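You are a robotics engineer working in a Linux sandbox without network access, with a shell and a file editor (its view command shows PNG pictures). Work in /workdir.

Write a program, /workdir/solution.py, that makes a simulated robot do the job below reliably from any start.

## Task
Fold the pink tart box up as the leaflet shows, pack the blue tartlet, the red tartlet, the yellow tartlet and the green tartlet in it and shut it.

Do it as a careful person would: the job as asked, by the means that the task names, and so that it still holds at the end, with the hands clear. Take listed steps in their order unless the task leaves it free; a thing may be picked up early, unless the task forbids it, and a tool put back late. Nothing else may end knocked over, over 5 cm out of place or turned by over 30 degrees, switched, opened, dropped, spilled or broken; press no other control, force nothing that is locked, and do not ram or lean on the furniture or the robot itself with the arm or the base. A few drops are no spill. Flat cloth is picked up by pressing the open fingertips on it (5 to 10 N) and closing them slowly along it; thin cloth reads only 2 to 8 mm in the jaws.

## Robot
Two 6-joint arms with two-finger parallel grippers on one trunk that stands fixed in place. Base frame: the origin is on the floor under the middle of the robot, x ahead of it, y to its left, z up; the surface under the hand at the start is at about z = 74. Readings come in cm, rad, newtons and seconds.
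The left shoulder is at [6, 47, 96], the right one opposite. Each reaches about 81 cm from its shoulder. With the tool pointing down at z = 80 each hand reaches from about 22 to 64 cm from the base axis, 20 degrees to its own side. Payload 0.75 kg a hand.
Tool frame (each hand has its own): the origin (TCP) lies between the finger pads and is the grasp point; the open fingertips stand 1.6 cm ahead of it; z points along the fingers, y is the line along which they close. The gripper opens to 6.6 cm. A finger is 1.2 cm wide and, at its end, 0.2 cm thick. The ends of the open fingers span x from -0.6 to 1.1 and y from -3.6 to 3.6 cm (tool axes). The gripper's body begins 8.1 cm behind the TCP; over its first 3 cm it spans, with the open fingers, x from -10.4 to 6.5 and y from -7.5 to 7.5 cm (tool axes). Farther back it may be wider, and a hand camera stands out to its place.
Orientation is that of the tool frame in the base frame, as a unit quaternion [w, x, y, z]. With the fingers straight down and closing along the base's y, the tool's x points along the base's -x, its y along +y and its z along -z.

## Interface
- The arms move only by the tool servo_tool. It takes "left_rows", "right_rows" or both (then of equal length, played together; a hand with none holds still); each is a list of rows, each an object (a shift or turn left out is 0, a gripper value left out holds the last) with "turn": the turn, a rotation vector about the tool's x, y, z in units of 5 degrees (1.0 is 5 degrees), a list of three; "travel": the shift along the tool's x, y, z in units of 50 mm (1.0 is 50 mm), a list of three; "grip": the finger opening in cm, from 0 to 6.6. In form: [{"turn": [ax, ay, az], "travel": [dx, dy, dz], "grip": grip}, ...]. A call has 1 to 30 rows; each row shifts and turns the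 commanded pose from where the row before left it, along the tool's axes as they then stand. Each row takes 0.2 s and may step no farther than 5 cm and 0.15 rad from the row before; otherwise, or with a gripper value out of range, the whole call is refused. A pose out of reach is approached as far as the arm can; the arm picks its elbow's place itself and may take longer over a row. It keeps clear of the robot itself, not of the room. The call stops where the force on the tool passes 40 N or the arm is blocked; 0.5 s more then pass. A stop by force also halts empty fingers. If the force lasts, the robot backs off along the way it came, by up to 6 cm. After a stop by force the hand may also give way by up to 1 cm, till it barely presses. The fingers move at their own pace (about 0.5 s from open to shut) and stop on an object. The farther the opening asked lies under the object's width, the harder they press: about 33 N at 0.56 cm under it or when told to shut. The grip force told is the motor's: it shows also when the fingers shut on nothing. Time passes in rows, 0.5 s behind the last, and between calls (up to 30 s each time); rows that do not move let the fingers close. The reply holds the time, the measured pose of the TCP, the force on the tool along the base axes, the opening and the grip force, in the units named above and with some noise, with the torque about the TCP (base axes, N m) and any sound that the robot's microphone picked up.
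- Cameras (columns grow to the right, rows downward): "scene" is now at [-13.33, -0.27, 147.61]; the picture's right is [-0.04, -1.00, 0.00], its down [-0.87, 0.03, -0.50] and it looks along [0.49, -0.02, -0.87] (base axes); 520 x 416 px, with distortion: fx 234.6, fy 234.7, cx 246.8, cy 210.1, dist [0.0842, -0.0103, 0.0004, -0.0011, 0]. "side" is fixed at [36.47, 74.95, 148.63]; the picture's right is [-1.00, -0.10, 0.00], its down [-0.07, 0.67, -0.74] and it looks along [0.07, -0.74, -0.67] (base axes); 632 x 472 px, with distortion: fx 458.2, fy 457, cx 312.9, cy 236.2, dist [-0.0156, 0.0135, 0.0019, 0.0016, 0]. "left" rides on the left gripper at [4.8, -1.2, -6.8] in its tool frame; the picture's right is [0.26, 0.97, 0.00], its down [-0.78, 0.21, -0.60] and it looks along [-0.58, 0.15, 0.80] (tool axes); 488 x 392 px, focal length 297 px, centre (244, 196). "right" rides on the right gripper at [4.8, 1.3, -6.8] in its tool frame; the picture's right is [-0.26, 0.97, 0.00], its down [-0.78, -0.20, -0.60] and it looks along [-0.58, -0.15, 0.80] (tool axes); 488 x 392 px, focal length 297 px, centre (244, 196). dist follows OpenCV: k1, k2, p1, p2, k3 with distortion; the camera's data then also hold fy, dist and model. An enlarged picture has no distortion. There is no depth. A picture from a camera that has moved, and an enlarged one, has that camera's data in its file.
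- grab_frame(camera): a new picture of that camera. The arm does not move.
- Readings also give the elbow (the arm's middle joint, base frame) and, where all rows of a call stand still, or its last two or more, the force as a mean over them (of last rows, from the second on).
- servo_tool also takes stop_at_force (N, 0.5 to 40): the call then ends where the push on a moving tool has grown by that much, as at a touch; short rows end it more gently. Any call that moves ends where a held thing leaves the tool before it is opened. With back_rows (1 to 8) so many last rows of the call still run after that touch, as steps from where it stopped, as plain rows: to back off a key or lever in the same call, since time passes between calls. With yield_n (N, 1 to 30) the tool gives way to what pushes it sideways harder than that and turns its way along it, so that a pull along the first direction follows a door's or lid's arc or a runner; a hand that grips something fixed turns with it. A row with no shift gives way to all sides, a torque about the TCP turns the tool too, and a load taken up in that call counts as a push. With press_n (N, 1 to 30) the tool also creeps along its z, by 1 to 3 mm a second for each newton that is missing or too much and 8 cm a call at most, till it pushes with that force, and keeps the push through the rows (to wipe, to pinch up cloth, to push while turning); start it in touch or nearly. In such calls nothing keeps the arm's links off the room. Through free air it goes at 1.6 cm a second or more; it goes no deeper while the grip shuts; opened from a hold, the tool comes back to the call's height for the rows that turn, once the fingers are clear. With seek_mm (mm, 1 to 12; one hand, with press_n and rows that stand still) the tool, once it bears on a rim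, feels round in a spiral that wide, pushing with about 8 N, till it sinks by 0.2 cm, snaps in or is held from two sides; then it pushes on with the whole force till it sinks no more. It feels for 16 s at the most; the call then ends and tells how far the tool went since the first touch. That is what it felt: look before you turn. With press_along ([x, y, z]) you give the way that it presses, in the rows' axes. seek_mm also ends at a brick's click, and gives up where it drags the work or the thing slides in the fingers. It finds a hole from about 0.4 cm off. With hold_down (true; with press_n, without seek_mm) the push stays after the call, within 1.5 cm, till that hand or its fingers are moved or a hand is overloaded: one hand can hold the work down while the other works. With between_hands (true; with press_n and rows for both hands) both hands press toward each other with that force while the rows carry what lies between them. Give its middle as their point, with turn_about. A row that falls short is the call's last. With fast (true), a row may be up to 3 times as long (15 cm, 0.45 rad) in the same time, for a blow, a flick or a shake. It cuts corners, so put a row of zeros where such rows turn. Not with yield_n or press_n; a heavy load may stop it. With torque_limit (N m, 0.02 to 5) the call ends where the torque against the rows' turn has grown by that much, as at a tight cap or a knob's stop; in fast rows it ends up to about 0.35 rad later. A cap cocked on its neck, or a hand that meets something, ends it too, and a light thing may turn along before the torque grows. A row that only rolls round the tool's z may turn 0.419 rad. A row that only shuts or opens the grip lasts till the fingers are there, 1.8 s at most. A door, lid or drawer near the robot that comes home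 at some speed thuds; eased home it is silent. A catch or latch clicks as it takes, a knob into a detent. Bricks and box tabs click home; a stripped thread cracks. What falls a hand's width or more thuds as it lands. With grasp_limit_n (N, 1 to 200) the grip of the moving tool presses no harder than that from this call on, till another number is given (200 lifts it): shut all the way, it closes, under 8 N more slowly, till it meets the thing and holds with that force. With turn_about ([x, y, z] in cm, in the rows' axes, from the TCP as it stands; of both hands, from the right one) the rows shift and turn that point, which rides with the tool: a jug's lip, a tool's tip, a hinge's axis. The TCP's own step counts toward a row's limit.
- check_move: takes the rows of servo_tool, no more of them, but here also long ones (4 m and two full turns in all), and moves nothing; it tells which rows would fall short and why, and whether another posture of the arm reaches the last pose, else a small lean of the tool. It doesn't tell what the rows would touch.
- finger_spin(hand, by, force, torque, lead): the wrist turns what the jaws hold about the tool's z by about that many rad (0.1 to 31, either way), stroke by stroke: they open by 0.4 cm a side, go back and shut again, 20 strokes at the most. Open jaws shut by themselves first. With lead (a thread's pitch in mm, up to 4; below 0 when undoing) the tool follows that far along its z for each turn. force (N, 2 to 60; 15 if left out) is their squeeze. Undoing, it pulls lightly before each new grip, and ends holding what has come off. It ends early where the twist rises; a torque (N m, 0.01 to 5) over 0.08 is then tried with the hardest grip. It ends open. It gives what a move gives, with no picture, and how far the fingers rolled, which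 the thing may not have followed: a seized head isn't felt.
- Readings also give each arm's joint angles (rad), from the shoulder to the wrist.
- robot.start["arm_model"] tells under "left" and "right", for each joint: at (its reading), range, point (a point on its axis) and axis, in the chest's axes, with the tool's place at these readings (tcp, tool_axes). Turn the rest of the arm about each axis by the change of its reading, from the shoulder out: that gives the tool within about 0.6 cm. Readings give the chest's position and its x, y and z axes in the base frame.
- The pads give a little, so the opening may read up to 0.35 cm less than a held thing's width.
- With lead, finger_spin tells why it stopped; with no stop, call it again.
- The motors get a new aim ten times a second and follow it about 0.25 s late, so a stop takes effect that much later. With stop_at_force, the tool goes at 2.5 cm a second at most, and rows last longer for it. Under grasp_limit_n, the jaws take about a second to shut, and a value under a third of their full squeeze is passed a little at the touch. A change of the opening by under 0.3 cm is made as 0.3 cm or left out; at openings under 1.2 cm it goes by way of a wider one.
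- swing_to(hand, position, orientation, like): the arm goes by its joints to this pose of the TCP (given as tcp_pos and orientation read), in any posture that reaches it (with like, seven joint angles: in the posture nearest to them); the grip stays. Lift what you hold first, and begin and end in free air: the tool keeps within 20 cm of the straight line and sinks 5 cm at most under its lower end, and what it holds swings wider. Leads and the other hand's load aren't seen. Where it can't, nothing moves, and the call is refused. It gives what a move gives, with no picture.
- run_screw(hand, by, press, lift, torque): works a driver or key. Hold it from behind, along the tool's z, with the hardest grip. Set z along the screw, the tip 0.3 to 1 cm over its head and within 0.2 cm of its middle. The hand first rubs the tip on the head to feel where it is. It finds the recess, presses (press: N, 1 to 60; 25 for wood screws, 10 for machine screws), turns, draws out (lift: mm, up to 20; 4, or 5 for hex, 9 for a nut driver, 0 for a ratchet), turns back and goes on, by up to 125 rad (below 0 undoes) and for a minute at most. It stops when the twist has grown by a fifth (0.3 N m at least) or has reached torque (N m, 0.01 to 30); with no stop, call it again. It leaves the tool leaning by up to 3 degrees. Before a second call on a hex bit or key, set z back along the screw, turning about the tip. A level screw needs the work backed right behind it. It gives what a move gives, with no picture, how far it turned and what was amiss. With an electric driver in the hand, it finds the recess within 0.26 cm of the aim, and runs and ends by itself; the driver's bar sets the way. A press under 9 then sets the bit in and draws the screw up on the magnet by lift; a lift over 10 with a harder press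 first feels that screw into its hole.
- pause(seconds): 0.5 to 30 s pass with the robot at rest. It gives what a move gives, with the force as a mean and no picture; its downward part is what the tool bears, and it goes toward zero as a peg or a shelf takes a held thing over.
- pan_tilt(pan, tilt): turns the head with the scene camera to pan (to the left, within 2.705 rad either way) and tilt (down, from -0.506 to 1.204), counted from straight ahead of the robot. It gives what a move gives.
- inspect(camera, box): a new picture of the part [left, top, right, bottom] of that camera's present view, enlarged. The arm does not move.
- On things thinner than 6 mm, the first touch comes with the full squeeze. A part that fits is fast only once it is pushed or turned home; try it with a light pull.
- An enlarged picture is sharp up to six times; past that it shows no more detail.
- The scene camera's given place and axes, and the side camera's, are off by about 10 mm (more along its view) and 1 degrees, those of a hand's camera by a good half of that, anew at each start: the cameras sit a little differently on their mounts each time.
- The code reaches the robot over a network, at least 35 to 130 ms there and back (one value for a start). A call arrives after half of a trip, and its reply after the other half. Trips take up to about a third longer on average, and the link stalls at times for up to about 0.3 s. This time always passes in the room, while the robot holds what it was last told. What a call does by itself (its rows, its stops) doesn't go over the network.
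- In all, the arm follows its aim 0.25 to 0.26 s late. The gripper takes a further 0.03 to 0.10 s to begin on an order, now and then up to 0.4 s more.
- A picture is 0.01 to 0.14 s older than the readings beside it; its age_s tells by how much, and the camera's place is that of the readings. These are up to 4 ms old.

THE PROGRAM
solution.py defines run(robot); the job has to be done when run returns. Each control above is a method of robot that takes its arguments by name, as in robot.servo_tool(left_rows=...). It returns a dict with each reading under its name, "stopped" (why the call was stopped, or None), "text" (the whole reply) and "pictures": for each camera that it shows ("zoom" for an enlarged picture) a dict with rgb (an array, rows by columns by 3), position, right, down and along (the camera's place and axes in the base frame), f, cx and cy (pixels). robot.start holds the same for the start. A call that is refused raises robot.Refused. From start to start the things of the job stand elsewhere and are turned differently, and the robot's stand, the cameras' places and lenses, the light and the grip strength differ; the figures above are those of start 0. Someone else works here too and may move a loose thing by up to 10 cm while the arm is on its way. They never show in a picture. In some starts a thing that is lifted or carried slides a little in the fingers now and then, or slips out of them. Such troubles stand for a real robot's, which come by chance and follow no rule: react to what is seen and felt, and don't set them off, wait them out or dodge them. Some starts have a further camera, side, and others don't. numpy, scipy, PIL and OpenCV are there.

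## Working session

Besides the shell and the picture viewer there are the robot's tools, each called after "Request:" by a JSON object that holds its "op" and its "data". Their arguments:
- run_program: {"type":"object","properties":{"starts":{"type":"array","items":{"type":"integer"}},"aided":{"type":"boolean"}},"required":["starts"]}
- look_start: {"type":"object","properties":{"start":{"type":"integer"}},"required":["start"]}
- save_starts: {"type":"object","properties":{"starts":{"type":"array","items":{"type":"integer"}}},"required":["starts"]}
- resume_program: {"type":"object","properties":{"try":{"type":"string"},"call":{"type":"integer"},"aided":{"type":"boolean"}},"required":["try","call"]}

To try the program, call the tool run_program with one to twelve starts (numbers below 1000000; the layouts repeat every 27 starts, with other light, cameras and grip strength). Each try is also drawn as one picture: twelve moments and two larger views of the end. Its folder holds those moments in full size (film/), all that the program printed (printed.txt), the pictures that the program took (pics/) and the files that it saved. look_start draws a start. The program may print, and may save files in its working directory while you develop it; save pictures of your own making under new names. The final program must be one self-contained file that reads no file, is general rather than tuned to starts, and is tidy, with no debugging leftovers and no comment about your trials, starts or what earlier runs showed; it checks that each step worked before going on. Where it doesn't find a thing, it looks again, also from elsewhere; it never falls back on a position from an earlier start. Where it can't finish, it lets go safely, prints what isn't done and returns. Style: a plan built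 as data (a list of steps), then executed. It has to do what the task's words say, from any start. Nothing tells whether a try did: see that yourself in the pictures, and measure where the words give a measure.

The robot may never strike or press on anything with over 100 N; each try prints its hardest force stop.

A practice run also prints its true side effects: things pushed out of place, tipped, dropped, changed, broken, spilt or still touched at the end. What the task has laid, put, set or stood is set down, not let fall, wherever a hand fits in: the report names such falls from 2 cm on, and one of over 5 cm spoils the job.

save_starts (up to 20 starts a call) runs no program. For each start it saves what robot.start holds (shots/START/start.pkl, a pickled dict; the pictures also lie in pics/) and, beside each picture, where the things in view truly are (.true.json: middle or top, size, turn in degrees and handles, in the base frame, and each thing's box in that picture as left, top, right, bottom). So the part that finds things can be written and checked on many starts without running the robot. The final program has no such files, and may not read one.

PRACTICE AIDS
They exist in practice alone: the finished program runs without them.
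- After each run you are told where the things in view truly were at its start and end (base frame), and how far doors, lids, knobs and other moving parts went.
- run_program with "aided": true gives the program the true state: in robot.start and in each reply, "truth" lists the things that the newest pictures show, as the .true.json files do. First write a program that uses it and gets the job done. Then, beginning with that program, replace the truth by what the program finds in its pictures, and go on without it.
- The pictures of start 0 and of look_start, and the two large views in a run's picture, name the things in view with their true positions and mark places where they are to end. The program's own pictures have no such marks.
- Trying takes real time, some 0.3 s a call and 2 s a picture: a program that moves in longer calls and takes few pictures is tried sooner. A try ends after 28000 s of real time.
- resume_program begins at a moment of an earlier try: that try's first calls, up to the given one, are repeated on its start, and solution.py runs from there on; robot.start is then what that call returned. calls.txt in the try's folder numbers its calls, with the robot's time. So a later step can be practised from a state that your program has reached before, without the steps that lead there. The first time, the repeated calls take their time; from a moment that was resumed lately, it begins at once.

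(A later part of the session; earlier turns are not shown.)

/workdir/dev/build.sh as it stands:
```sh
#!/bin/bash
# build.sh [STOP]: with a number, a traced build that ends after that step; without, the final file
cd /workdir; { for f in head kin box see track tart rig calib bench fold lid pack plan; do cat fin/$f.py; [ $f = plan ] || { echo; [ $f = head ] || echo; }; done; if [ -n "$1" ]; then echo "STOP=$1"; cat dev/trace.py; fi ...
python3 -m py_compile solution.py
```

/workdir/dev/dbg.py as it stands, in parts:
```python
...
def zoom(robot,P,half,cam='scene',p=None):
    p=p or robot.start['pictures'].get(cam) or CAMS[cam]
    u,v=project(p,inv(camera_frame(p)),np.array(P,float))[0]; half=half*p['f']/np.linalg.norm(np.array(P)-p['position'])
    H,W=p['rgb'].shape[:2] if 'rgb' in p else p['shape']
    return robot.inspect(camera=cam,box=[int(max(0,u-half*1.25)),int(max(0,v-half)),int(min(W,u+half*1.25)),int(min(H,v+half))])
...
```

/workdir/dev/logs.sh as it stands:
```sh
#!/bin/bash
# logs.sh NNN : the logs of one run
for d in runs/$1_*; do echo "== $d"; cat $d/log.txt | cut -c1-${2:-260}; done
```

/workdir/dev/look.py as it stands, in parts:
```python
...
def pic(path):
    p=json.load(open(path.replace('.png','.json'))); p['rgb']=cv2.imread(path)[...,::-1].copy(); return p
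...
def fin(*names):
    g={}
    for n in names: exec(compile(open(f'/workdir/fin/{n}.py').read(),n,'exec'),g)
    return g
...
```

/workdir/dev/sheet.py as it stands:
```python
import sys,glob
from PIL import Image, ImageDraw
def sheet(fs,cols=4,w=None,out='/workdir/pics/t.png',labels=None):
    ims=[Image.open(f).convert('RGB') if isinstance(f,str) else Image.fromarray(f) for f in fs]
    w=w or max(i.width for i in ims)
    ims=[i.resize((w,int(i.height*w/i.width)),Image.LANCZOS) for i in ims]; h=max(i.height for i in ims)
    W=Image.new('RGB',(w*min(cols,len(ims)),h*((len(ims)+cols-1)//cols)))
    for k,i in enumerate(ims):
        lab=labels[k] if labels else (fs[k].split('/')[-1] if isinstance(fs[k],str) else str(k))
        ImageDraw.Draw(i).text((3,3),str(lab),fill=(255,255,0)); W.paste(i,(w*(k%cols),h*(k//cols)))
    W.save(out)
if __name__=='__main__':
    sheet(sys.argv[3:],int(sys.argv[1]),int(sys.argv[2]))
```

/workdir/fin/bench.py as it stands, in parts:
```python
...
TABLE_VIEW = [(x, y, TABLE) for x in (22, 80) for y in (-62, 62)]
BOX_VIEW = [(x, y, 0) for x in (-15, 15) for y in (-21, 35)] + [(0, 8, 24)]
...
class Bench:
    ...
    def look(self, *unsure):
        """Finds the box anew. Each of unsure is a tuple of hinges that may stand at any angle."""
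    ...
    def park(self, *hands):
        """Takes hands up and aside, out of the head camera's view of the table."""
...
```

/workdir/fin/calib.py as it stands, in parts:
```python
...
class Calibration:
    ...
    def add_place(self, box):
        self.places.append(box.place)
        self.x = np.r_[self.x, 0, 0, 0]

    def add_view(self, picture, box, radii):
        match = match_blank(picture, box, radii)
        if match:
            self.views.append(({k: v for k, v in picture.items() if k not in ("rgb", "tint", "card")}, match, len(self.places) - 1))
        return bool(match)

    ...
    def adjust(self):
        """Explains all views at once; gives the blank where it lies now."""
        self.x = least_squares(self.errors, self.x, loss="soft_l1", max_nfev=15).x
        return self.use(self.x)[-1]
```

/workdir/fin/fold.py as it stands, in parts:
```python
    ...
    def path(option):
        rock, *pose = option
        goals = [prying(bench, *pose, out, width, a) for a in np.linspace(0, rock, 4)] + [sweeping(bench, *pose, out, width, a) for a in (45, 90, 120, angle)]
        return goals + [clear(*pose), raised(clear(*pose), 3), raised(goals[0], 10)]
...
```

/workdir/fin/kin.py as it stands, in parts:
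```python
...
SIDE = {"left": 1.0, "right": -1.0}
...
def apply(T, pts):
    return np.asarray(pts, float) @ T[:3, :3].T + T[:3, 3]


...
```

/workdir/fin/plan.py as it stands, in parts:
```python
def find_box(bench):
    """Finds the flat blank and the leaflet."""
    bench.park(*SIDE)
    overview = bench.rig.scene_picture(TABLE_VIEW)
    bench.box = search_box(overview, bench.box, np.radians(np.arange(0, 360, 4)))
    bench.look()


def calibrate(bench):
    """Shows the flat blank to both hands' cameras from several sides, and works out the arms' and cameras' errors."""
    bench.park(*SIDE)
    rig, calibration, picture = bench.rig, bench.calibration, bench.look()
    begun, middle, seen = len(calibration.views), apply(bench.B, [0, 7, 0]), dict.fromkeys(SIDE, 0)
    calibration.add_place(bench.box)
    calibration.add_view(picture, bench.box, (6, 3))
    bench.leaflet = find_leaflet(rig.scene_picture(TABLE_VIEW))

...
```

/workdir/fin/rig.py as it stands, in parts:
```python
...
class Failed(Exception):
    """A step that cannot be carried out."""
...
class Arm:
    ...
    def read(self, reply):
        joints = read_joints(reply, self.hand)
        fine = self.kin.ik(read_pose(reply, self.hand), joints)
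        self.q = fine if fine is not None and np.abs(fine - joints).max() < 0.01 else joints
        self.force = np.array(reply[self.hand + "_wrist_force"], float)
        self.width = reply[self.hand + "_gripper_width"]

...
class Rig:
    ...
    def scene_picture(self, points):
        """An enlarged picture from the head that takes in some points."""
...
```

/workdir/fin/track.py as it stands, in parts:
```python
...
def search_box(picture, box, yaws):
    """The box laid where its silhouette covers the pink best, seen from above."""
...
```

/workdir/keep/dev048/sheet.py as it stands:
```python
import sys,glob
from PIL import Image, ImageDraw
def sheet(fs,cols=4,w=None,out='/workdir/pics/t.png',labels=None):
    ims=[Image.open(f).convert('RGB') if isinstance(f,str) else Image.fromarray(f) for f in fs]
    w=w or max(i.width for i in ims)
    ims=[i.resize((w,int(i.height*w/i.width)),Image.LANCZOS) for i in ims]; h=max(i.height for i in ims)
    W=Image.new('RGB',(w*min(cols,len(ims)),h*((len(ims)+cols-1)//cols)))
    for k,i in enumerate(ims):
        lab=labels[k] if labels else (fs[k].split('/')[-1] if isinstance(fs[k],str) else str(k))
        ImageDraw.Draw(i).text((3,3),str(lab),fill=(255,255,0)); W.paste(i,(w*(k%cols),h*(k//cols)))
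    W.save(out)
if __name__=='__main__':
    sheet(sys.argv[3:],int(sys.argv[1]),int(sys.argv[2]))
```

```bash
cd /workdir && cat dev/look.py; ls runs/049_start6/pics | head; cat runs/049_start6/pics/$(ls runs/049_start6/pics | grep json | grep -v true| sed -n 6p); for n in 2 11 20 26; do grep look runs/049_start$n/trace.txt | head -2; done; python3 dev/sheet.py 2 700 $(ls runs/049_start6/pics/*zoom.png | head -2) $(ls runs/049_start25/pics/*zoom.png | head -2)
```

```text
"""helpers for offline picture work"""
import json,glob,pickle,sys,os,numpy as np,cv2
np.set_printoptions(precision=2,suppress=True,linewidth=200)
def load(*names):
    g={}
    for n in names: exec(open(f'/workdir/dev/{n}.py').read(),g)
    return g
def pic(path):
    p=json.load(open(path.replace('.png','.json'))); p['rgb']=cv2.imread(path)[...,::-1].copy(); return p
def start(n):
    st=pickle.load(open(f'/workdir/shots/{n}/start.pkl','rb')); th={}
    for p in glob.glob(f'/workdir/shots/{n}/pics/*.true.json'):
        for t in json.load(open(p))['things']: th[t['name']]=t
    return st,th
STARTS=sorted(int(s.split('/')[-1]) for s in glob.glob('/workdir/shots/*'))
def sheet(ims,cols,out='/workdir/pics/t.png'):
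    ims=list(ims); ims+=[ims[0]*0]*(-len(ims)%cols); cv2.imwrite(out,np.vstack([np.hstack(ims[i:i+cols]) for i in range(0,len(ims),cols)])[...,::-1])
def fin(*names):
    g={}
    for n in names: exec(compile(open(f'/workdir/fin/{n}.py').read(),n,'exec'),g)
    return g
def overlay(g,p,box,k=1.5):
    m=g['match_edges'](p,box,3); e=g['edge_errors'](p,box,m); im=cv2.resize(p['rgb'],None,fx=k,fy=k,interpolation=cv2.INTER_CUBIC)
    for uv,n,f,x in zip(m[2],m[3],m[4],e): cv2.circle(im,tuple(np.round((uv+n*x+.5)*k*8-4).astype(int).tolist()),9,(0,255,0) if f and abs(x)<1.2 else (0,80,255),-1,cv2.LINE_AA,3)
    return im
def undist(g,p):
    p=dict(p)
    if 'dist' in p:
        K=np.array([[p['f'],0,p['cx']],[0,p.get('fy',p['f']),p['cy']],[0,0,1]]); N=K.copy(); N[1,1]=p['f']; p['rgb']=cv2.undistort(p['rgb'],K,np.array(p.pop('dist')),None,N)
    p['frame']=g['camera_frame'](p); return p
000_left.json
000_left.png
000_right.json
000_right.png
000_scene.json
000_scene.png
000_side.json
000_side.png
005_zoom.json
005_zoom.png
{"position": [-12.01, 1.21, 149.2], "right": [0.1379, -0.9904, 0.0], "down": [-0.7483, -0.1042, -0.6552], "along": [0.6489, 0.0903, -0.7555], "f": 725.8, "cx": 300.1, "cy": 114.8, "age_s": 0.032}#6 look 45.8,8.3,324.4 v172/131 err 0.80,-0.58,-0.6   0.4s
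#9 look 45.8,8.3,324.4 v167/125 err 0.81,-0.56,-0.6   0.4s
#6 look 45.5,15.5,162.2 v212/75 err -1.72,-1.62,1.2   0.4s
#8 look 45.5,15.5,162.3 v215/83 err -1.72,-1.63,1.3   0.1s
#5 look 26.8,1.4,348.7 v150/28 err -0.88,1.19,0.7   0.1s
#7 look 26.8,1.4,348.7 v151/31 err -0.88,1.19,0.7   0.1s
#6 look 38.7,8.3,36.7 v100/117 err -0.70,-3.11,0.7   0.5s
#9 look 38.7,8.3,36.7 v104/108 err -0.69,-3.11,0.7   0.4s
```

View /workdir/pics/t.png

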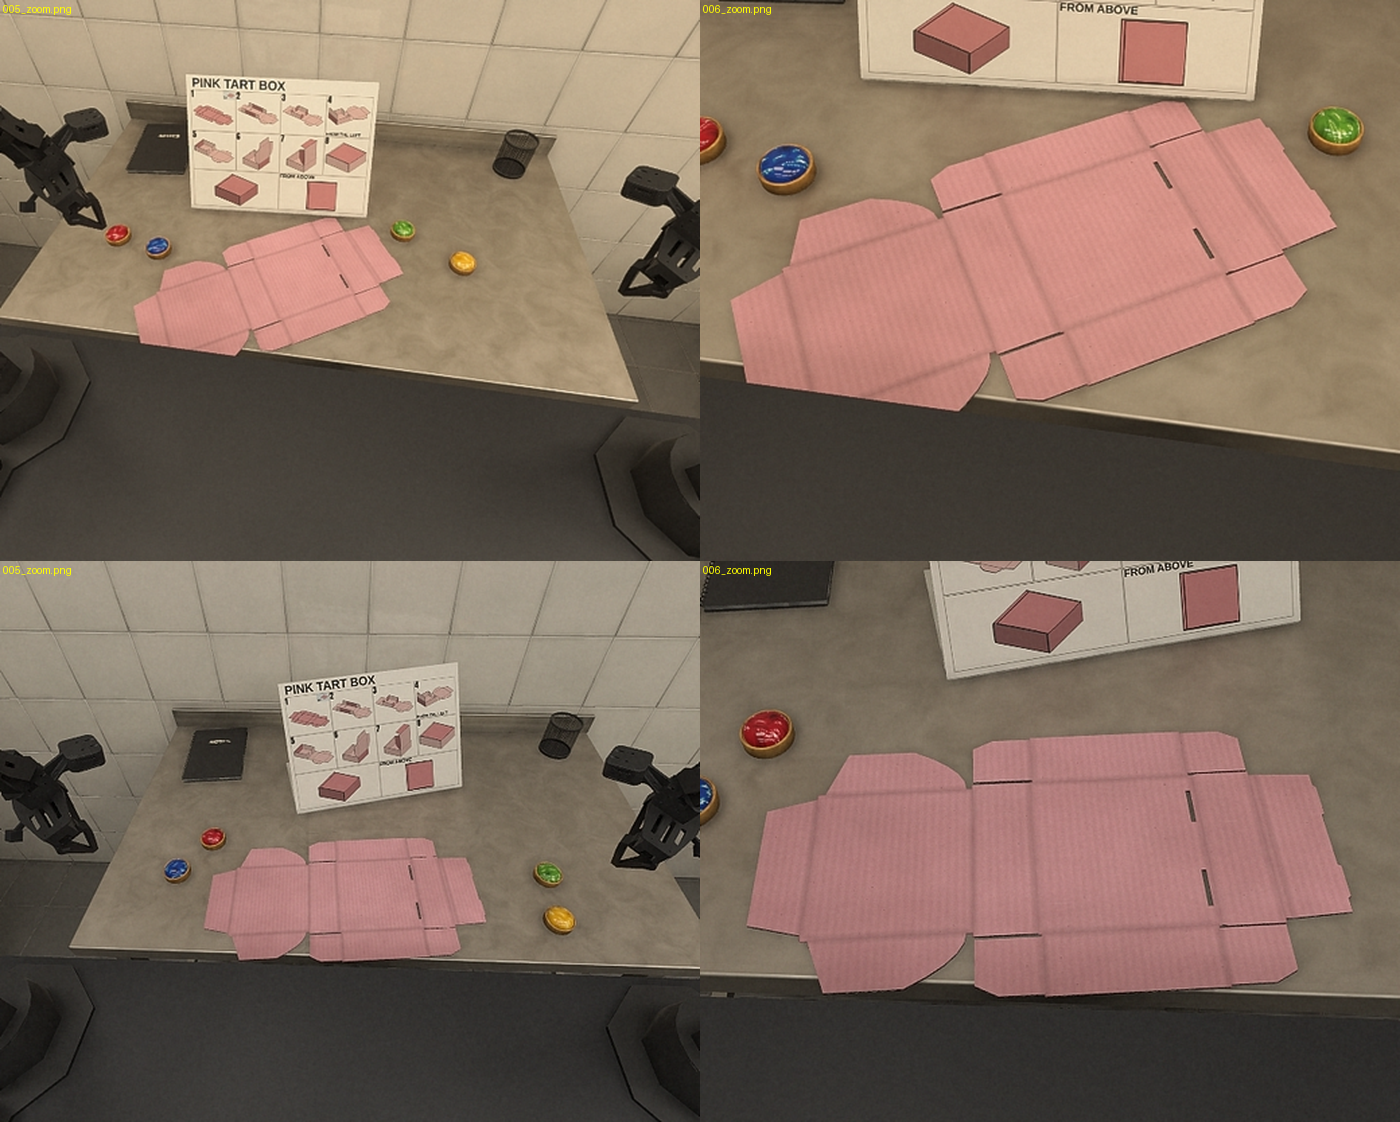

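```bash
cd /workdir && python3 - <<'E'
s=open('fin/plan.py').read()
a=s.index('def find_box'); b=s.index('def calibrate')
s=s[:a]+'''def find_box(bench):
    """Finds the flat blank, and corrects the head camera's place by its known shape."""
    bench.park(*SIDE)
    box = search_box(bench.rig.scene_picture(TABLE_VIEW), bench.box, np.radians(np.arange(0, 360, 4)))
    bench.calibration.add_place(box)
    if not bench.calibration.add_view(bench.rig.scene_picture(apply(box.frame, BOX_VIEW)), box, (24, 12, 6, 3)):
        raise Failed("the blank is not to be seen")
    bench.box = bench.calibration.adjust()
    bench.look()


'''+s[b:]
open('fin/plan.py','w').write(s)
E
cat > /tmp/t1.py <<'E'
import sys; sys.path.insert(0,'/workdir/dev')
from look import *
g=fin(*'head kin box see track tart rig calib bench fold lid pack plan'.split())
for n in (25,26,11,6,20,2):
    st,th=start(n); P=sorted(glob.glob(f'/workdir/runs/049_start{n}/pics/*zoom.png'))
    class R:
        start=st; i=0
        def inspect(s,camera,box): return {'pictures':{'zoom':pic(P[0] if box[2]-box[0]>260 else P[1])}}
    b=g['Bench'](R()); b.park=lambda *a:None
    g['find_box'](b); p=b.look(); v=g['fit_box'](p,b.box,{},.02,(3,))[1].sum(1)
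    o=g['find_tartlets'](b); lf=g['find_leaflet'](o)
    print(n,b.box.place,th['pink tart box']['centre'],v,b.calibration.x[24:30],lf[:2,3], {c:(p[:2]-th[c+' tartlet']['centre'][:2]) for c,p in b.tartlets.items()},len(g['bare_spots'](o)))
E
python3 /tmp/t1.py
```

```text
25 [35.84 -5.69  0.08] [37.1, -6.0, 74.1] [211  41] [ 0.03  0.23  0.46 -0.25 -0.39  0.42] [61.5 -6.5] {'blue': array([-1.45, -0.2 ]), 'red': array([-1.4, -0.1]), 'yellow': array([-1.8 ,  1.05]), 'green': array([-1.6,  0.8])} 261
26 [41.25 12.63  0.63] [39.4, 11.4, 74.1] [166  54] [ 0.08 -0.   -0.28  1.84 -2.48  1.01] [70.  21.5] {'blue': array([1.55, 0.8 ]), 'red': array([1.15, 1.  ]), 'yellow': array([1.35, 1.8 ]), 'green': array([1.6, 1.7])} 275
11 [46.11 16.49  2.82] [47.2, 17.1, 74.1] [248  38] [ 0.03  0.12  0.26  0.43 -0.77  0.41] [63.5 16.5] {'blue': array([-1.55, -1.2 ]), 'red': array([-1.9, -1.3]), 'yellow': array([-1.2 , -0.15]), 'green': array([-0.65, -0.1 ])} 190
6 [42.4   8.33  0.53] [41.7, 8.2, 74.1] [202  36] [-0.    0.38  1.02 -0.1  -0.08  0.09] [60. 18.] {'blue': array([ 0.7, -0.2]), 'red': array([ 0.65, -0.15]), 'yellow': array([0.  , 0.65]), 'green': array([-0.05,  0.3 ])} 251
20 [27.66  0.96  6.09] [27.7, 0.2, 74.1] [155  27] [-0.02  0.12  0.21  0.56  0.29 -0.23] [55. 22.] {'blue': array([-1.15,  0.6 ]), 'red': array([-1.05,  0.3 ]), 'yellow': array([0. , 1.4]), 'green': array([-0.2 ,  1.45])} 317
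2 [44.84  7.78  5.66] [45.0, 8.9, 74.1] [247  61] [-0.03  0.    0.11 -0.4   0.21 -0.14] [67.5 -6.5] {'blue': array([-0.05, -1.3 ]), 'red': array([-0.2, -1.6]), 'yellow': array([-0.65, -0.55]), 'green': array([-0.7 , -0.75])} 222
```

```bash
cd /workdir && dev/build.sh 99
```

```text
(no output)
```

Request:
{"op": "run_program", "data": {"starts": [25,26,11,6,20], "aided": true}}

```text
start 25: the program ran to its end; ended at 441 s after 267 calls; force stops 1, the hardest at 40 N; side effects: none; picture: runs/050_start25/film.png
truly, at the start (base frame, cm): pink tart box middle [37.1, -6.0, 74.1], turned 5.0 degrees; blue tartlet middle [40.7, 36.2, 75.4], turned -72.0 degrees; pink tart box inside top [37.1, -5.8, 74.3], turned 5.0 degrees; red tartlet middle [49.4, 30.6, 75.4], turned 43.0 degrees; yellow tartlet middle [31.8, -40.3, 75.4], turned 9.0 degrees; green tartlet middle [42.1, -41.3, 75.4], turned -137.0 degrees; pink tart box back wall middle [36.1, 5.0, 74.1], turned to -0.0 degrees (shut 90.0, open 0.0); pink tart box lid middle [35.2, 15.5, 74.1], turned to 0.0 degrees (shut 90.0, open 0.0); pink tart box left back ear middle [25.2, 3.8, 74.1], turned to 0.0 degrees (shut 90.0, open 0.0); pink tart box right back ear middle [47.1, 5.7, 74.1], turned to 0.0 degrees (shut 90.0, open 0.0); pink tart box left lid wing middle [25.3, 15.0, 74.1], turned to 0.0 degrees (shut 90.0, open 0.0); pink tart box right lid wing middle [45.1, 16.7, 74.1], turned to 0.0 degrees (shut 90.0, open 0.0); pink tart box left side middle [26.1, -6.9, 74.1], turned to -0.0 degrees (shut 90.0, open 0.0); pink tart box left front ear middle [27.1, -17.6, 74.1], turned to -0.0 degrees (shut 90.0, open 0.0); pink tart box front wall middle [38.0, -17.0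, 74.1], turned to -0.0 degrees (shut 90.0, open 0.0); pink tart box wall top middle [38.3, -20.1, 74.1], turned to -0.0 degrees (shut 90.0, open 0.0)
truly, at the end (base frame, cm): pink tart box middle [39.1, -3.9, 74.1], turned 3.0 degrees; blue tartlet middle [35.9, 41.0, 75.4], turned -66.0 degrees; pink tart box inside top [39.1, -3.7, 74.3], turned 3.0 degrees; red tartlet middle [47.9, 39.1, 75.4], turned 53.0 degrees; yellow tartlet middle [31.8, -40.3, 75.4], turned 9.0 degrees; green tartlet middle [42.1, -41.3, 75.4], turned -137.0 degrees; pink tart box lid flap middle [37.6, 27.6, 74.2], turned to 0.1 degrees (shut 90.0, open 0.0); pink tart box inner wall middle [39.9, -21.2, 74.2], turned to -0.0 degrees (shut 90.0, open 0.0); pink tart box left front ear middle [29.7, -14.3, 77.2], turned to -45.2 degrees (shut 90.0, open 0.0); pink tart box left lid wing middle [28.1, 17.5, 74.2], turned to 0.1 degrees (shut 90.0, open 0.0); pink tart box wall top middle [39.7, -18.1, 74.2], turned to -0.0 degrees (shut 90.0, open 0.0); pink tart box lid middle [38.1, 17.6, 74.2], turned to -0.0 degrees (shut 90.0, open 0.0); pink tart box front wall middle [39.6, -14.9, 74.2], turned to 0.1 degrees (shut 90.0, open 0.0); pink tart box right lid wing middle [47.9, 18.4, 74.2], turned to 0.0 degrees (shut 90.0, open 0.0); pink tart box right front ear middle [48.8, -14.0, 77.0], turned to -21.6 degrees (shut 90.0, open 0.0); pink tart box left back ear middle [28.7, 5.5, 77.2], turned to -45.1 degrees (shut 90.0, open 0.0)
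truly, parts that move: pink tart box back wall turns from 90 (shut) to 0 (open) degrees: -0 at the start, -0 to 0.3 on the way, 0 at the end; pink tart box lid turns from 90 (shut) to 0 (open) degrees: 0 at the start, -0.3 to 0 on the way, -0 at the end; pink tart box left back ear turns from 90 (shut) to 0 (open) degrees: 0 at the start, -78.9 to 0.1 on the way, -45.1 at the end; pink tart box right back ear turns from 90 (shut) to 0 (open) degrees: 0 at the start, -49.9 to 0.1 on the way, -21.6 at the end; pink tart box left lid wing turns from 90 (shut) to 0 (open) degrees: 0 at the start, 0 to 0.1 on the way, 0.1 at the end; pink tart box right lid wing turns from 90 (shut) to 0 (open) degrees: 0 at the start, 0 to 0.1 on the way, 0 at the end; pink tart box left side turns from 90 (shut) to 0 (open) degrees: -0 at the start, -0 to 162.3 on the way, 96.8 at the end; pink tart box left front ear turns from 90 (shut) to 0 (open) degrees: -0 at the start, -78.9 to -0 on the way, -45.2 at the end

start 26: the program ran to its end; ended at 536 s after 317 calls; force stops 1, the hardest at 40 N; side effects: none; picture: runs/050_start26/film.png
truly, at the start (base frame, cm): pink tart box middle [39.4, 11.4, 74.1], turned 36.0 degrees; blue tartlet middle [31.2, 47.2, 75.4], turned 12.0 degrees; pink tart box inside top [39.3, 11.6, 74.3], turned 36.0 degrees; red tartlet middle [58.6, 40.0, 75.4], turned -155.0 degrees; yellow tartlet middle [52.4, -21.8, 75.4], turned 158.0 degrees; green tartlet middle [43.4, -23.7, 75.4], turned -108.0 degrees; pink tart box left front ear middle [36.8, -3.7, 74.1], turned to -0.0 degrees (shut 90.0, open 0.0); pink tart box left side middle [30.5, 5.0, 74.1], turned to -0.0 degrees (shut 90.0, open 0.0); pink tart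 box front wall middle [45.8, 2.5, 74.1], turned to -0.0 degrees (shut 90.0, open 0.0); pink tart box wall top middle [47.7, -0.1, 74.1], turned to -0.0 degrees (shut 90.0, open 0.0); pink tart box inner wall middle [49.6, -2.6, 74.1], turned to -0.0 degrees (shut 90.0, open 0.0); pink tart box back wall middle [32.9, 20.4, 74.1], turned to -0.0 degrees (shut 90.0, open 0.0); pink tart box right back ear middle [42.0, 26.6, 74.1], turned to 0.0 degrees (shut 90.0, open 0.0); pink tart box lid middle [26.7, 28.9, 74.1], turned to -0.0 degrees (shut 90.0, open 0.0); pink tart box right lid wing middle [34.6, 35.0, 74.1], turned to 0.0 degrees (shut 90.0, open 0.0); pink tart box right side middle [48.3, 17.9, 74.1], turned to -0.0 degrees (shut 90.0, open 0.0)
truly, at the end (base frame, cm): pink tart box middle [40.4, -4.1, 74.1], turned 3.0 degrees; blue tartlet middle [31.2, 47.2, 75.4], turned 12.0 degrees; pink tart box inside top [40.4, -3.9, 74.3], turned 3.0 degrees; red tartlet middle [58.6, 40.0, 75.4], turned -155.0 degrees; yellow tartlet middle [49.1, -31.6, 75.4], turned 153.0 degrees; green tartlet middle [38.7, -33.5, 75.4], turned -117.0 degrees; pink tart box lid flap middle [38.9, 27.4, 74.2], turned to 0.0 degrees (shut 90.0, open 0.0); pink tart box inner wall middle [41.3, -21.4, 74.2], turned to 0.1 degrees (shut 90.0, open 0.0); pink tart box left lid wing middle [29.5, 17.3, 74.2], turned to 0.1 degrees (shut 90.0, open 0.0); pink tart box left front ear middle [31.0, -14.4, 77.2], turned to -45.2 degrees (shut 90.0, open 0.0); pink tart box lid middle [39.4, 17.4, 74.2], turned to -0.0 degrees (shut 90.0, open 0.0); pink tart box wall top middle [41.1, -18.3, 74.2], turned to 0.1 degrees (shut 90.0, open 0.0); pink tart box front wall middle [41.0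, -15.1, 74.2], turned to 0.1 degrees (shut 90.0, open 0.0); pink tart box right lid wing middle [49.2, 18.2, 74.2], turned to 0.1 degrees (shut 90.0, open 0.0); pink tart box right front ear middle [50.7, -13.7, 77.1], turned to -39.1 degrees (shut 90.0, open 0.0); pink tart box left back ear middle [30.1, 5.3, 77.2], turned to -45.2 degrees (shut 90.0, open 0.0)
truly, parts that move: pink tart box left front ear turns from 90 (shut) to 0 (open) degrees: -0 at the start, -78.9 to 0.1 on the way, -45.2 at the end; pink tart box left side turns from 90 (shut) to 0 (open) degrees: -0 at the start, -0 to 162.2 on the way, 96.9 at the end; pink tart box front wall turns from 90 (shut) to 0 (open) degrees: -0 at the start, -0 to 0.4 on the way, 0.1 at the end; pink tart box wall top turns from 90 (shut) to 0 (open) degrees: -0 at the start, -0 to 0.1 on the way, 0.1 at the end; pink tart box inner wall turns from 90 (shut) to 0 (open) degrees: -0 at the start, -0 to 0.1 on the way, 0.1 at the end; pink tart box back wall turns from 90 (shut) to 0 (open) degrees: -0 at the start, -0 to 0.2 on the way, 0 at the end; pink tart box right back ear turns from 90 (shut) to 0 (open) degrees: 0 at the start, -72.9 to 0.1 on the way, -39.2 at the end; pink tart box lid turns from 90 (shut) to 0 (open) degrees: -0 at the start, -0.2 to -0 on the way, -0 at the end

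start 11: the program ran to its end; ended at 386 s after 233 calls; force stops 1, the hardest at 40 N; side effects: none; picture: runs/050_start11/film.png
truly, at the start (base frame, cm): pink tart box middle [47.2, 17.1, 74.1], turned 161.0 degrees; blue tartlet middle [29.3, 31.7, 75.4], turned -124.0 degrees; pink tart box inside top [47.2, 17.0, 74.3], turned 161.0 degrees; red tartlet middle [44.9, 44.8, 75.4], turned -9.0 degrees; yellow tartlet middle [58.2, -16.6, 75.4], turned 174.0 degrees; green tartlet middle [51.4, -36.4, 75.4], turned 173.0 degrees; pink tart box lid middle [40.3, -3.2, 74.1], turned to 0.0 degrees (shut 90.0, open 0.0); pink tart box right lid wing middle [30.8, -0.3, 74.1], turned to 0.0 degrees (shut 90.0, open 0.0); pink tart box lid flap middle [37.0, -12.7, 74.1], turned to 0.0 degrees (shut 90.0, open 0.0); pink tart box left lid wing middle [49.5, -6.7, 74.1], turned to 0.0 degrees (shut 90.0, open 0.0); pink tart box back wall middle [43.7, 6.7, 74.1], turned to -0.0 degrees (shut 90.0, open 0.0); pink tart box right back ear middle [33.3, 10.5, 74.1], turned to 0.0 degrees (shut 90.0, open 0.0); pink tart box right front ear middle [40.3, 30.9, 74.1], turned to -0.0 degrees (shut 90.0, open 0.0); pink tart box right side middle [36.8, 20.7, 74.1], turned to -0.0 degrees (shut 90.0, open 0.0); pink tart box left back ear middle [54.2, 3.4, 74.1], turned to 0.0 degrees (shut 90.0, open 0.0); pink tart box front wall middle [50.8, 27.6, 74.1], turned to -0.0 degrees (shut 90.0, open 0.0)
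truly, at the end (base frame, cm): pink tart box middle [40.2, 4.3, 74.1], turned 178.0 degrees; blue tartlet middle [29.3, 31.7, 75.4], turned -124.0 degrees; pink tart box inside top [40.2, 4.1, 74.3], turned 178.0 degrees; red tartlet middle [44.9, 44.8, 75.4], turned -9.0 degrees; yellow tartlet middle [43.2, -41.2, 75.4], turned 153.0 degrees; green tartlet middle [51.4, -36.4, 75.4], turned 173.0 degrees; pink tart box lid flap middle [39.3, -27.3, 74.2], turned to 0.1 degrees (shut 90.0, open 0.0); pink tart box inner wall middle [40.7, 21.6, 74.2], turned to -0.0 degrees (shut 90.0, open 0.0); pink tart box right lid wing middle [29.7, -17.3, 74.2], turned to 0.1 degrees (shut 90.0, open 0.0); pink tart box right front ear middle [30.6, 14.5, 77.2], turned to -43.3 degrees (shut 90.0, open 0.0); pink tart box wall top middle [40.6, 18.5, 74.2], turned to -0.0 degrees (shut 90.0, open 0.0); pink tart box lid middle [39.6, -17.2, 74.2], turned to -0.0 degrees (shut 90.0, open 0.0); pink tart box front wall middle [40.5, 15.3, 74.2], turned to 0.1 degrees (shut 90.0, open 0.0); pink tart box left lid wing middle [49.5, -17.9, 74.2], turned to 0.1 degrees (shut 90.0, open 0.0); pink tart box left front ear middle [50.2, 14.2, 77.1], turned to -34.6 degrees (shut 90.0, open 0.0); pink tart box right back ear middle [30.0, -5.4, 77.2], turned to -43.3 degrees (shut 90.0, open 0.0)
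truly, parts that move: pink tart box lid turns from 90 (shut) to 0 (open) degrees: 0 at the start, -0.3 to 0 on the way, -0 at the end; pink tart box right lid wing turns from 90 (shut) to 0 (open) degrees: 0 at the start, 0 to 0.2 on the way, 0.1 at the end; pink tart box lid flap turns from 90 (shut) to 0 (open) degrees: 0 at the start, 0 to 0.1 on the way, 0.1 at the end; pink tart box left lid wing turns from 90 (shut) to 0 (open) degrees: 0 at the start, 0 to 0.1 on the way, 0.1 at the end; pink tart box back wall turns from 90 (shut) to 0 (open) degrees: -0 at the start, -0 to 0.3 on the way, 0 at the end; pink tart box right back ear turns from 90 (shut) to 0 (open) degrees: 0 at the start, -78.9 to 0.1 on the way, -43.3 at the end; pink tart box right front ear turns from 90 (shut) to 0 (open) degrees: -0 at the start, -78.9 to 0.1 on the way, -43.3 at the end; pink tart box right side turns from 90 (shut) to 0 (open) degrees: -0 at the start, -0 to 161.9 on the way, 95.3 at the end

start 6: the program ran to its end; ended at 1487 s after 725 calls; force stops 1, the hardest at 45 N; side effects: none; picture: runs/050_start6/film.png
truly, at the start (base frame, cm): pink tart box middle [41.7, 8.2, 74.1], turned 31.0 degrees; blue tartlet middle [44.3, 40.7, 75.4], turned 88.0 degrees; pink tart box inside top [41.6, 8.3, 74.3], turned 31.0 degrees; red tartlet middle [46.6, 50.9, 75.4], turned 143.0 degrees; yellow tartlet middle [49.5, -25.4, 75.4], turned -178.0 degrees; green tartlet middle [57.3, -12.8, 75.4], turned 0.0 degrees; pink tart box left front ear middle [37.8, -6.7, 74.1], turned to -0.0 degrees (shut 90.0, open 0.0); pink tart box left side middle [32.2, 2.6, 74.1], turned to -0.0 degrees (shut 90.0, open 0.0); pink tart box front wall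 middle [47.4, -1.3, 74.1], turned to -0.0 degrees (shut 90.0, open 0.0); pink tart box wall top middle [49.0, -4.0, 74.1], turned to -0.0 degrees (shut 90.0, open 0.0); pink tart box inner wall middle [50.6, -6.7, 74.1], turned to -0.0 degrees (shut 90.0, open 0.0); pink tart box left back ear middle [26.8, 11.8, 74.1], turned to 0.0 degrees (shut 90.0, open 0.0); pink tart box right lid wing middle [39.0, 32.1, 74.1], turned to 0.0 degrees (shut 90.0, open 0.0); pink tart box back wall middle [36.1, 17.7, 74.1], turned to -0.0 degrees (shut 90.0, open 0.0); pink tart box right back ear middle [45.7, 23.1, 74.1], turned to 0.0 degrees (shut 90.0, open 0.0); pink tart box right front ear middle [56.7, 4.6, 74.1], turned to -0.0 degrees (shut 90.0, open 0.0)
truly, at the end (base frame, cm): pink tart box middle [38.2, -3.0, 74.2], turned -3.0 degrees; blue tartlet middle [44.3, 40.7, 75.4], turned 88.0 degrees; pink tart box inside top [38.2, -2.8, 74.3], turned -3.0 degrees; red tartlet middle [46.6, 50.9, 75.4], turned 143.0 degrees; yellow tartlet middle [49.3, -32.3, 75.4], turned 174.0 degrees; green tartlet middle [39.1, -32.7, 75.4], turned 33.0 degrees; pink tart box lid flap middle [40.0, 28.5, 74.2], turned to 0.5 degrees (shut 90.0, open 0.0); pink tart box left lid wing middle [31.9, 19.3, 76.4], turned to 92.4 degrees (shut 90.0, open 0.0); pink tart box lid middle [39.5, 18.5, 74.1], turned to 0.0 degrees (shut 90.0, open 0.0); pink tart box right lid wing middle [47.0, 18.4, 76.3], turned to 95.3 degrees (shut 90.0, open 0.0); pink tart box wall top middle [37.8, -10.8, 79.9], turned to 76.1 degrees (shut 90.0, open 0.0); pink tart box left front ear middle [32.5, -10.5, 77.1], turned to 89.6 degrees (shut 90.0, open 0.0); pink tart box front wall middle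 [37.8, -11.1, 77.0], turned to 89.7 degrees (shut 90.0, open 0.0); pink tart box inner wall middle [37.8, -10.4, 77.2], turned to 102.9 degrees (shut 90.0, open 0.0); pink tart box right front ear middle [43.0, -11.1, 77.1], turned to 89.6 degrees (shut 90.0, open 0.0); pink tart box back wall middle [38.9, 8.0, 74.2], turned to -0.0 degrees (shut 90.0, open 0.0)
truly, parts that move: pink tart box left front ear turns from 90 (shut) to 0 (open) degrees: -0 at the start, -27.9 to 157 on the way, 89.6 at the end; pink tart box left side turns from 90 (shut) to 0 (open) degrees: -0 at the start, -0 to 147 on the way, 88.6 at the end; pink tart box front wall turns from 90 (shut) to 0 (open) degrees: -0 at the start, -0.2 to 90.6 on the way, 89.7 at the end; pink tart box wall top turns from 90 (shut) to 0 (open) degrees: -0 at the start, -2.6 to 79.5 on the way, 76.1 at the end; pink tart box inner wall turns from 90 (shut) to 0 (open) degrees: -0 at the start, -0 to 134.8 on the way, 102.9 at the end; pink tart box left back ear turns from 90 (shut) to 0 (open) degrees: 0 at the start, -27.9 to 155.8 on the way, 91.6 at the end; pink tart box right lid wing turns from 90 (shut) to 0 (open) degrees: 0 at the start, 0 to 161.3 on the way, 95.3 at the end; pink tart box back wall turns from 90 (shut) to 0 (open) degrees: -0 at the start, -0.2 to 0.2 on the way, -0 at the end

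start 20: the program ran to its end; ended at 530 s after 330 calls; force stops 2, the hardest at 41 N; side effects: none; picture: runs/050_start20/film.png
truly, at the start (base frame, cm): pink tart box middle [27.7, 0.2, 74.1], turned -12.0 degrees; blue tartlet middle [43.9, 37.4, 75.4], turned -78.0 degrees; pink tart box inside top [27.7, 0.4, 74.3], turned -12.0 degrees; red tartlet middle [37.8, 45.2, 75.4], turned 79.0 degrees; yellow tartlet middle [34.5, -32.4, 75.4], turned 144.0 degrees; green tartlet middle [51.7, -22.7, 75.4], turned -15.0 degrees; pink tart box lid middle [32.1, 21.3, 74.1], turned to 0.0 degrees (shut 90.0, open 0.0); pink tart box right lid wing middle [41.9, 19.6, 74.1], turned to 0.0 degrees (shut 90.0, open 0.0); pink tart box right front ear middle [36.3, -12.6, 74.1], turned to -0.0 degrees (shut 90.0, open 0.0); pink tart box lid flap middle [34.2, 31.1, 74.1], turned to 0.0 degrees (shut 90.0, open 0.0); pink tart box right side middle [38.5, -2.0, 74.1], turned to -0.0 degrees (shut 90.0, open 0.0); pink tart box back wall middle [30.0, 11.0, 74.1], turned to -0.0 degrees (shut 90.0, open 0.0); pink tart box front wall middle [25.4, -10.6, 74.1], turned to -0.0 degrees (shut 90.0, open 0.0); pink tart box right back ear middle [40.7, 8.5, 74.1], turned to 0.0 degrees (shut 90.0, open 0.0); pink tart box left lid wing middle [22.5, 23.7, 74.1], turned to 0.0 degrees (shut 90.0, open 0.0); pink tart box wall top middle [24.8, -13.7, 74.1], turned to -0.0 degrees (shut 90.0, open 0.0)
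truly, at the end (base frame, cm): pink tart box middle [39.0, -3.6, 74.1], turned 4.0 degrees; blue tartlet middle [50.6, 40.8, 75.4], turned -72.0 degrees; pink tart box inside top [39.0, -3.4, 74.3], turned 4.0 degrees; red tartlet middle [37.8, 45.2, 75.4], turned 79.0 degrees; yellow tartlet middle [34.4, -39.0, 75.4], turned 132.0 degrees; green tartlet middle [48.5, -33.0, 75.4], turned -25.0 degrees; pink tart box lid flap middle [36.8, 27.9, 74.2], turned to 0.1 degrees (shut 90.0, open 0.0); pink tart box inner wall middle [40.2, -20.9, 74.2], turned to -0.0 degrees (shut 90.0, open 0.0); pink tart box left lid wing middle [27.6, 17.6, 74.2], turned to 0.2 degrees (shut 90.0, open 0.0); pink tart box lid middle [37.5, 17.9, 74.1], turned to -0.0 degrees (shut 90.0, open 0.0); pink tart box left front ear middle [29.8, -14.1, 77.2], turned to -45.2 degrees (shut 90.0, open 0.0); pink tart box wall top middle [40.0, -17.8, 74.2], turned to -0.0 degrees (shut 90.0, open 0.0); pink tart box right lid wing middle [47.4, 18.9, 74.2], turned to 0.1 degrees (shut 90.0, open 0.0); pink tart box front wall middle [39.7, -14.6, 74.2], turned to 0.1 degrees (shut 90.0, open 0.0); pink tart box right front ear middle [49.5, -13.0, 77.1], turned to -37.8 degrees (shut 90.0, open 0.0); pink tart box left back ear middle [28.4, 5.6, 77.2], turned to -45.2 degrees (shut 90.0, open 0.0)
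truly, parts that move: pink tart box lid turns from 90 (shut) to 0 (open) degrees: 0 at the start, -0.2 to 0 on the way, -0 at the end; pink tart box right lid wing turns from 90 (shut) to 0 (open) degrees: 0 at the start, 0 to 0.2 on the way, 0.1 at the end; pink tart box right front ear turns from 90 (shut) to 0 (open) degrees: -0 at the start, -70.8 to -0 on the way, -37.8 at the end; pink tart box lid flap turns from 90 (shut) to 0 (open) degrees: 0 at the start, 0 to 0.2 on the way, 0.1 at the end; pink tart box right side turns from 90 (shut) to 0 (open) degrees: -0 at the start, -0 to 158.8 on the way, 92.5 at the end; pink tart box back wall turns from 90 (shut) to 0 (open) degrees: -0 at the start, -0.1 to 0.2 on the way, 0 at the end; pink tart box front wall turns from 90 (shut) to 0 (open) degrees: -0 at the start, -0 to 0.1 on the way, 0.1 at the end; pink tart box right back ear turns from 90 (shut) to 0 (open) degrees: 0 at the start, -70.8 to 0.1 on the way, -37.8 at the end
```

```bash
cd /workdir; dev/logs.sh 050
```

```text
== runs/050_start11
0 #1 t7 find the blank  46.1,16.4,162 
1 #7 t44 calibrate the arms  46.9,17.2,161 
   plan yellow [ 57.5  -16.25] 0.69 right 10 0 0 [ 43. -41.] 1s
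2 #30 t79 ets out of the way  46.9,17.2,161 
3 #60 t116 y the blank square  39.7,4.4,177 
4 #82 t151  at the work place  39.6,4.4,177 
5 #105 t214 ld up the far side  fs=93(92) 39.2,4.7,180 
   again fs=92 ns=57 ffe=-35 nfe=1 nbe=-21
   #184 pause ['stopped (left hand): the force on the tool passed its limit at 40 N (the readings are from after the stop); the commanded pose is now the measured one']
   again fs=93 ns=57 ffe=-35 nfe=100 nbe=-30
   again fs=92 ns=57 ffe=-35 nfe=99 nbe=-30
6 #140 t371 d up the near side x4 ns=57(95) 39.8,4.4,179 it did not come out as it should
== runs/050_start20
0 #1 t7 find the blank  27.7,1.1,349 
1 #7 t43 calibrate the arms  28.2,0.3,348 
   plan blue [43.75 37.25] 0.92 left 0 0 0 [51. 41.] 0s
   plan yellow [ 34.75 -31.75] 0.93 right 0 0 0 [ 35. -39.] 1s
   plan green [ 52.   -22.25] 0.89 right 0 0 0 [ 49. -33.] 1s
2 #30 t131 ets out of the way  28.1,0.3,348 
3 #103 t175 y the blank square  33.8,-8.3,360 
4 #131 t211  at the work place  33.5,-8.5,360 
5 #154 t272 ld up the far side  fs=94(94) 33.3,-8.9,358 
   again fs=92 ns=60 ffe=-39 nfe=-9 nbe=-10
   #256 servo_tool ['stopped in row 17 (right hand): the force on the tool passed its limit at 41 N (the readings are from after the stop); the commanded pose is now the measured one']
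   FAILED a move was stopped: stopped in row 17 (right hand): the force on the tool passed its limit at 41 N (the readings are from after the stop); the commanded pose is now the measured one @ crease:1070<action:1745<carry_out:
   again fs=93 ns=59 ffe=-39 nfe=12 nbe=-15
   again fs=93 ns=59 ffe=-39 nfe=-10 nbe=-21
   #321 pause ['stopped (right hand): the force on the tool passed its limit at 40 N (the readings are from after the stop); the commanded pose is now the measured one']
6 #190 t515 d up the near side x4 ns=59(97) 39.0,-3.7,364 it did not come out as it should
== runs/050_start25
0 #1 t7 find the blank  35.8,-5.7,5 
1 #7 t43 calibrate the arms  37.9,-6.1,5 
   plan blue [41.   35.75] 0.93 left 0 0 0 [37. 41.] 0s
   plan red [49.75 30.25] 0.91 left 0 0 0 [49. 39.] 0s
2 #30 t102 ets out of the way  37.9,-6.1,5 
3 #80 t140 y the blank square  39.8,-4.1,2 
4 #104 t176  at the work place  39.7,-4.1,2 
5 #127 t238 ld up the far side  fs=91(90) 39.5,-4.4,-0 
   again fs=90 ns=60 ffe=-21 nfe=10 nbe=-20
   again fs=90 ns=60 ffe=-21 nfe=-10 nbe=1
   #212 servo_tool ['stopped in row 2 (right hand): the force on the tool passed its limit at 40 N (the readings are from after the stop); the commanded pose is now the measured one']
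   FAILED a move was stopped: stopped in row 2 (right hand): the force on the tool passed its limit at 40 N (the readings are from after the stop); the commanded pose is now the measured one @ crease:1073<action:1745<carry_out:
   again fs=89 ns=60 ffe=-23 nfe=0 nbe=1
6 #160 t426 d up the near side x4 ns=59(97) 40.0,-4.1,3 it did not come out as it should
== runs/050_start26
0 #1 t7 find the blank  41.2,12.7,36 
1 #8 t47 calibrate the arms  39.0,11.9,36 
   plan yellow [ 51.25 -20.75] 0.90 right 0 0 0 [ 49. -31.] 1s
   plan green [ 42.5  -22.75] 0.89 right 0 0 0 [ 39. -33.] 0s
2 #31 t100 ets out of the way  38.9,11.9,36 
   FAILED the left arm does not reach [51. 12. 76.] @ leg:626<drag:954<action:1745<carry
   again 
3 #76 t178 y the blank square x2 40.0,-3.7,3 
4 #124 t216  at the work place  40.2,-4.0,3 
5 #147 t310 ld up the far side  fs=95(94) 39.9,-4.3,1 
   again fs=95 ns=56 ffe=-39 nfe=4 nbe=0
   #242 servo_tool ['stopped in row 2 (right hand): the force on the tool passed its limit at 40 N (the readings are from after the stop); the commanded pose is now the measured one']
   FAILED a move was stopped: stopped in row 2 (right hand): the force on the tool passed its limit at 40 N (the readings are from after the stop); the commanded pose is now the measured one @ insist:901<crease:1071<action:1745
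   again fs=94 ns=56 ffe=-40 nfe=1 nbe=0
   again fs=94 ns=56 ffe=-40 nfe=1 nbe=1
6 #196 t521 d up the near side x4 ns=56(97) 40.3,-3.8,3 it did not come out as it should
== runs/050_start6
0 #1 t7 find the blank  42.4,8.3,30 
1 #7 t48 calibrate the arms  41.8,7.7,31 
   plan yellow [ 49.   -25.25] 0.92 right 0 0 0 [ 49. -33.] 0s
   plan green [ 57. -13.] 0.66 right 20 0 40 [ 39. -33.] 0s
2 #30 t114 ets out of the way  41.9,7.7,31 
3 #82 t159 y the blank square  40.1,-3.8,3 
4 #108 t198  at the work place  40.0,-3.6,2 
5 #131 t296 ld up the far side  fs=90(88) 39.2,-4.1,-2 
6 #179 t347 d up the near side  ns=87(87) 39.9,-3.7,-0 
7 #203 t386  the far front ear  ffe=95(93) 39.9,-3.7,-0 
8 #221 t425 the near front ear  nfe=95(94) 40.0,-3.7,0 
9 #239 t487 n the far back ear  fbe=93(92) 39.4,-3.1,0 
10 #265 t524  the near back ear  nbe=92(93) 39.5,-3.2,-0 
11 #281 t604  up the front wall  fw=49(49) 39.2,-3.4,0 
   #337 pause ['heard: click, click']
12 #315 t674  and lock its tabs  fw=90(90) wt=86(78) iw=94(101) bw=0(0) 39.3,-3.8,-0 
   FAILED a panel's edge could not be lifted @ pry:1029<crease:1066<action:1745<c
   again fw=90 wt=84 iw=95 fs=91 ns=89 ffe=94 fbe=95 nfe=95 nbe=93 fw=0
13 #347 t938 ld in the far wing x2 fw=96(96) 41.0,-1.5,7 
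   FAILED a panel's edge could not be lifted @ pry:1029<crease:1066<action:1745<c
   again fw=90 wt=82 iw=96 fs=90 ns=88 ffe=94 fbe=94 nfe=95 nbe=93 fw=97 nw=-1
   FAILED a panel's edge could not be lifted @ pry:1029<crease:1066<action:1745<c
   again fw=90 wt=81 iw=97 fs=91 ns=89 ffe=94 fbe=94 nfe=95 nbe=93 fw=96 nw=-1
   #682 servo_tool ['stopped in row 2 (left hand): the force on the tool passed its limit at 45 N (the readings are from after the stop); the commanded pose is now the measured one']
   FAILED a move was stopped: stopped in row 2 (left hand): the force on the tool passed its limit at 45 N (the readings are from after the stop); the commanded pose is now the measured one @ pry:1018<crease:1066<action:1745<c
   again fw=90 wt=80 iw=97 fs=90 ns=89 ffe=94 fbe=94 nfe=95 nbe=93 fw=96 nw=-1
14 #472 t1471 d in the near wing x4 nw=57(92) 38.9,-4.0,-4 it did not come out as it should
```

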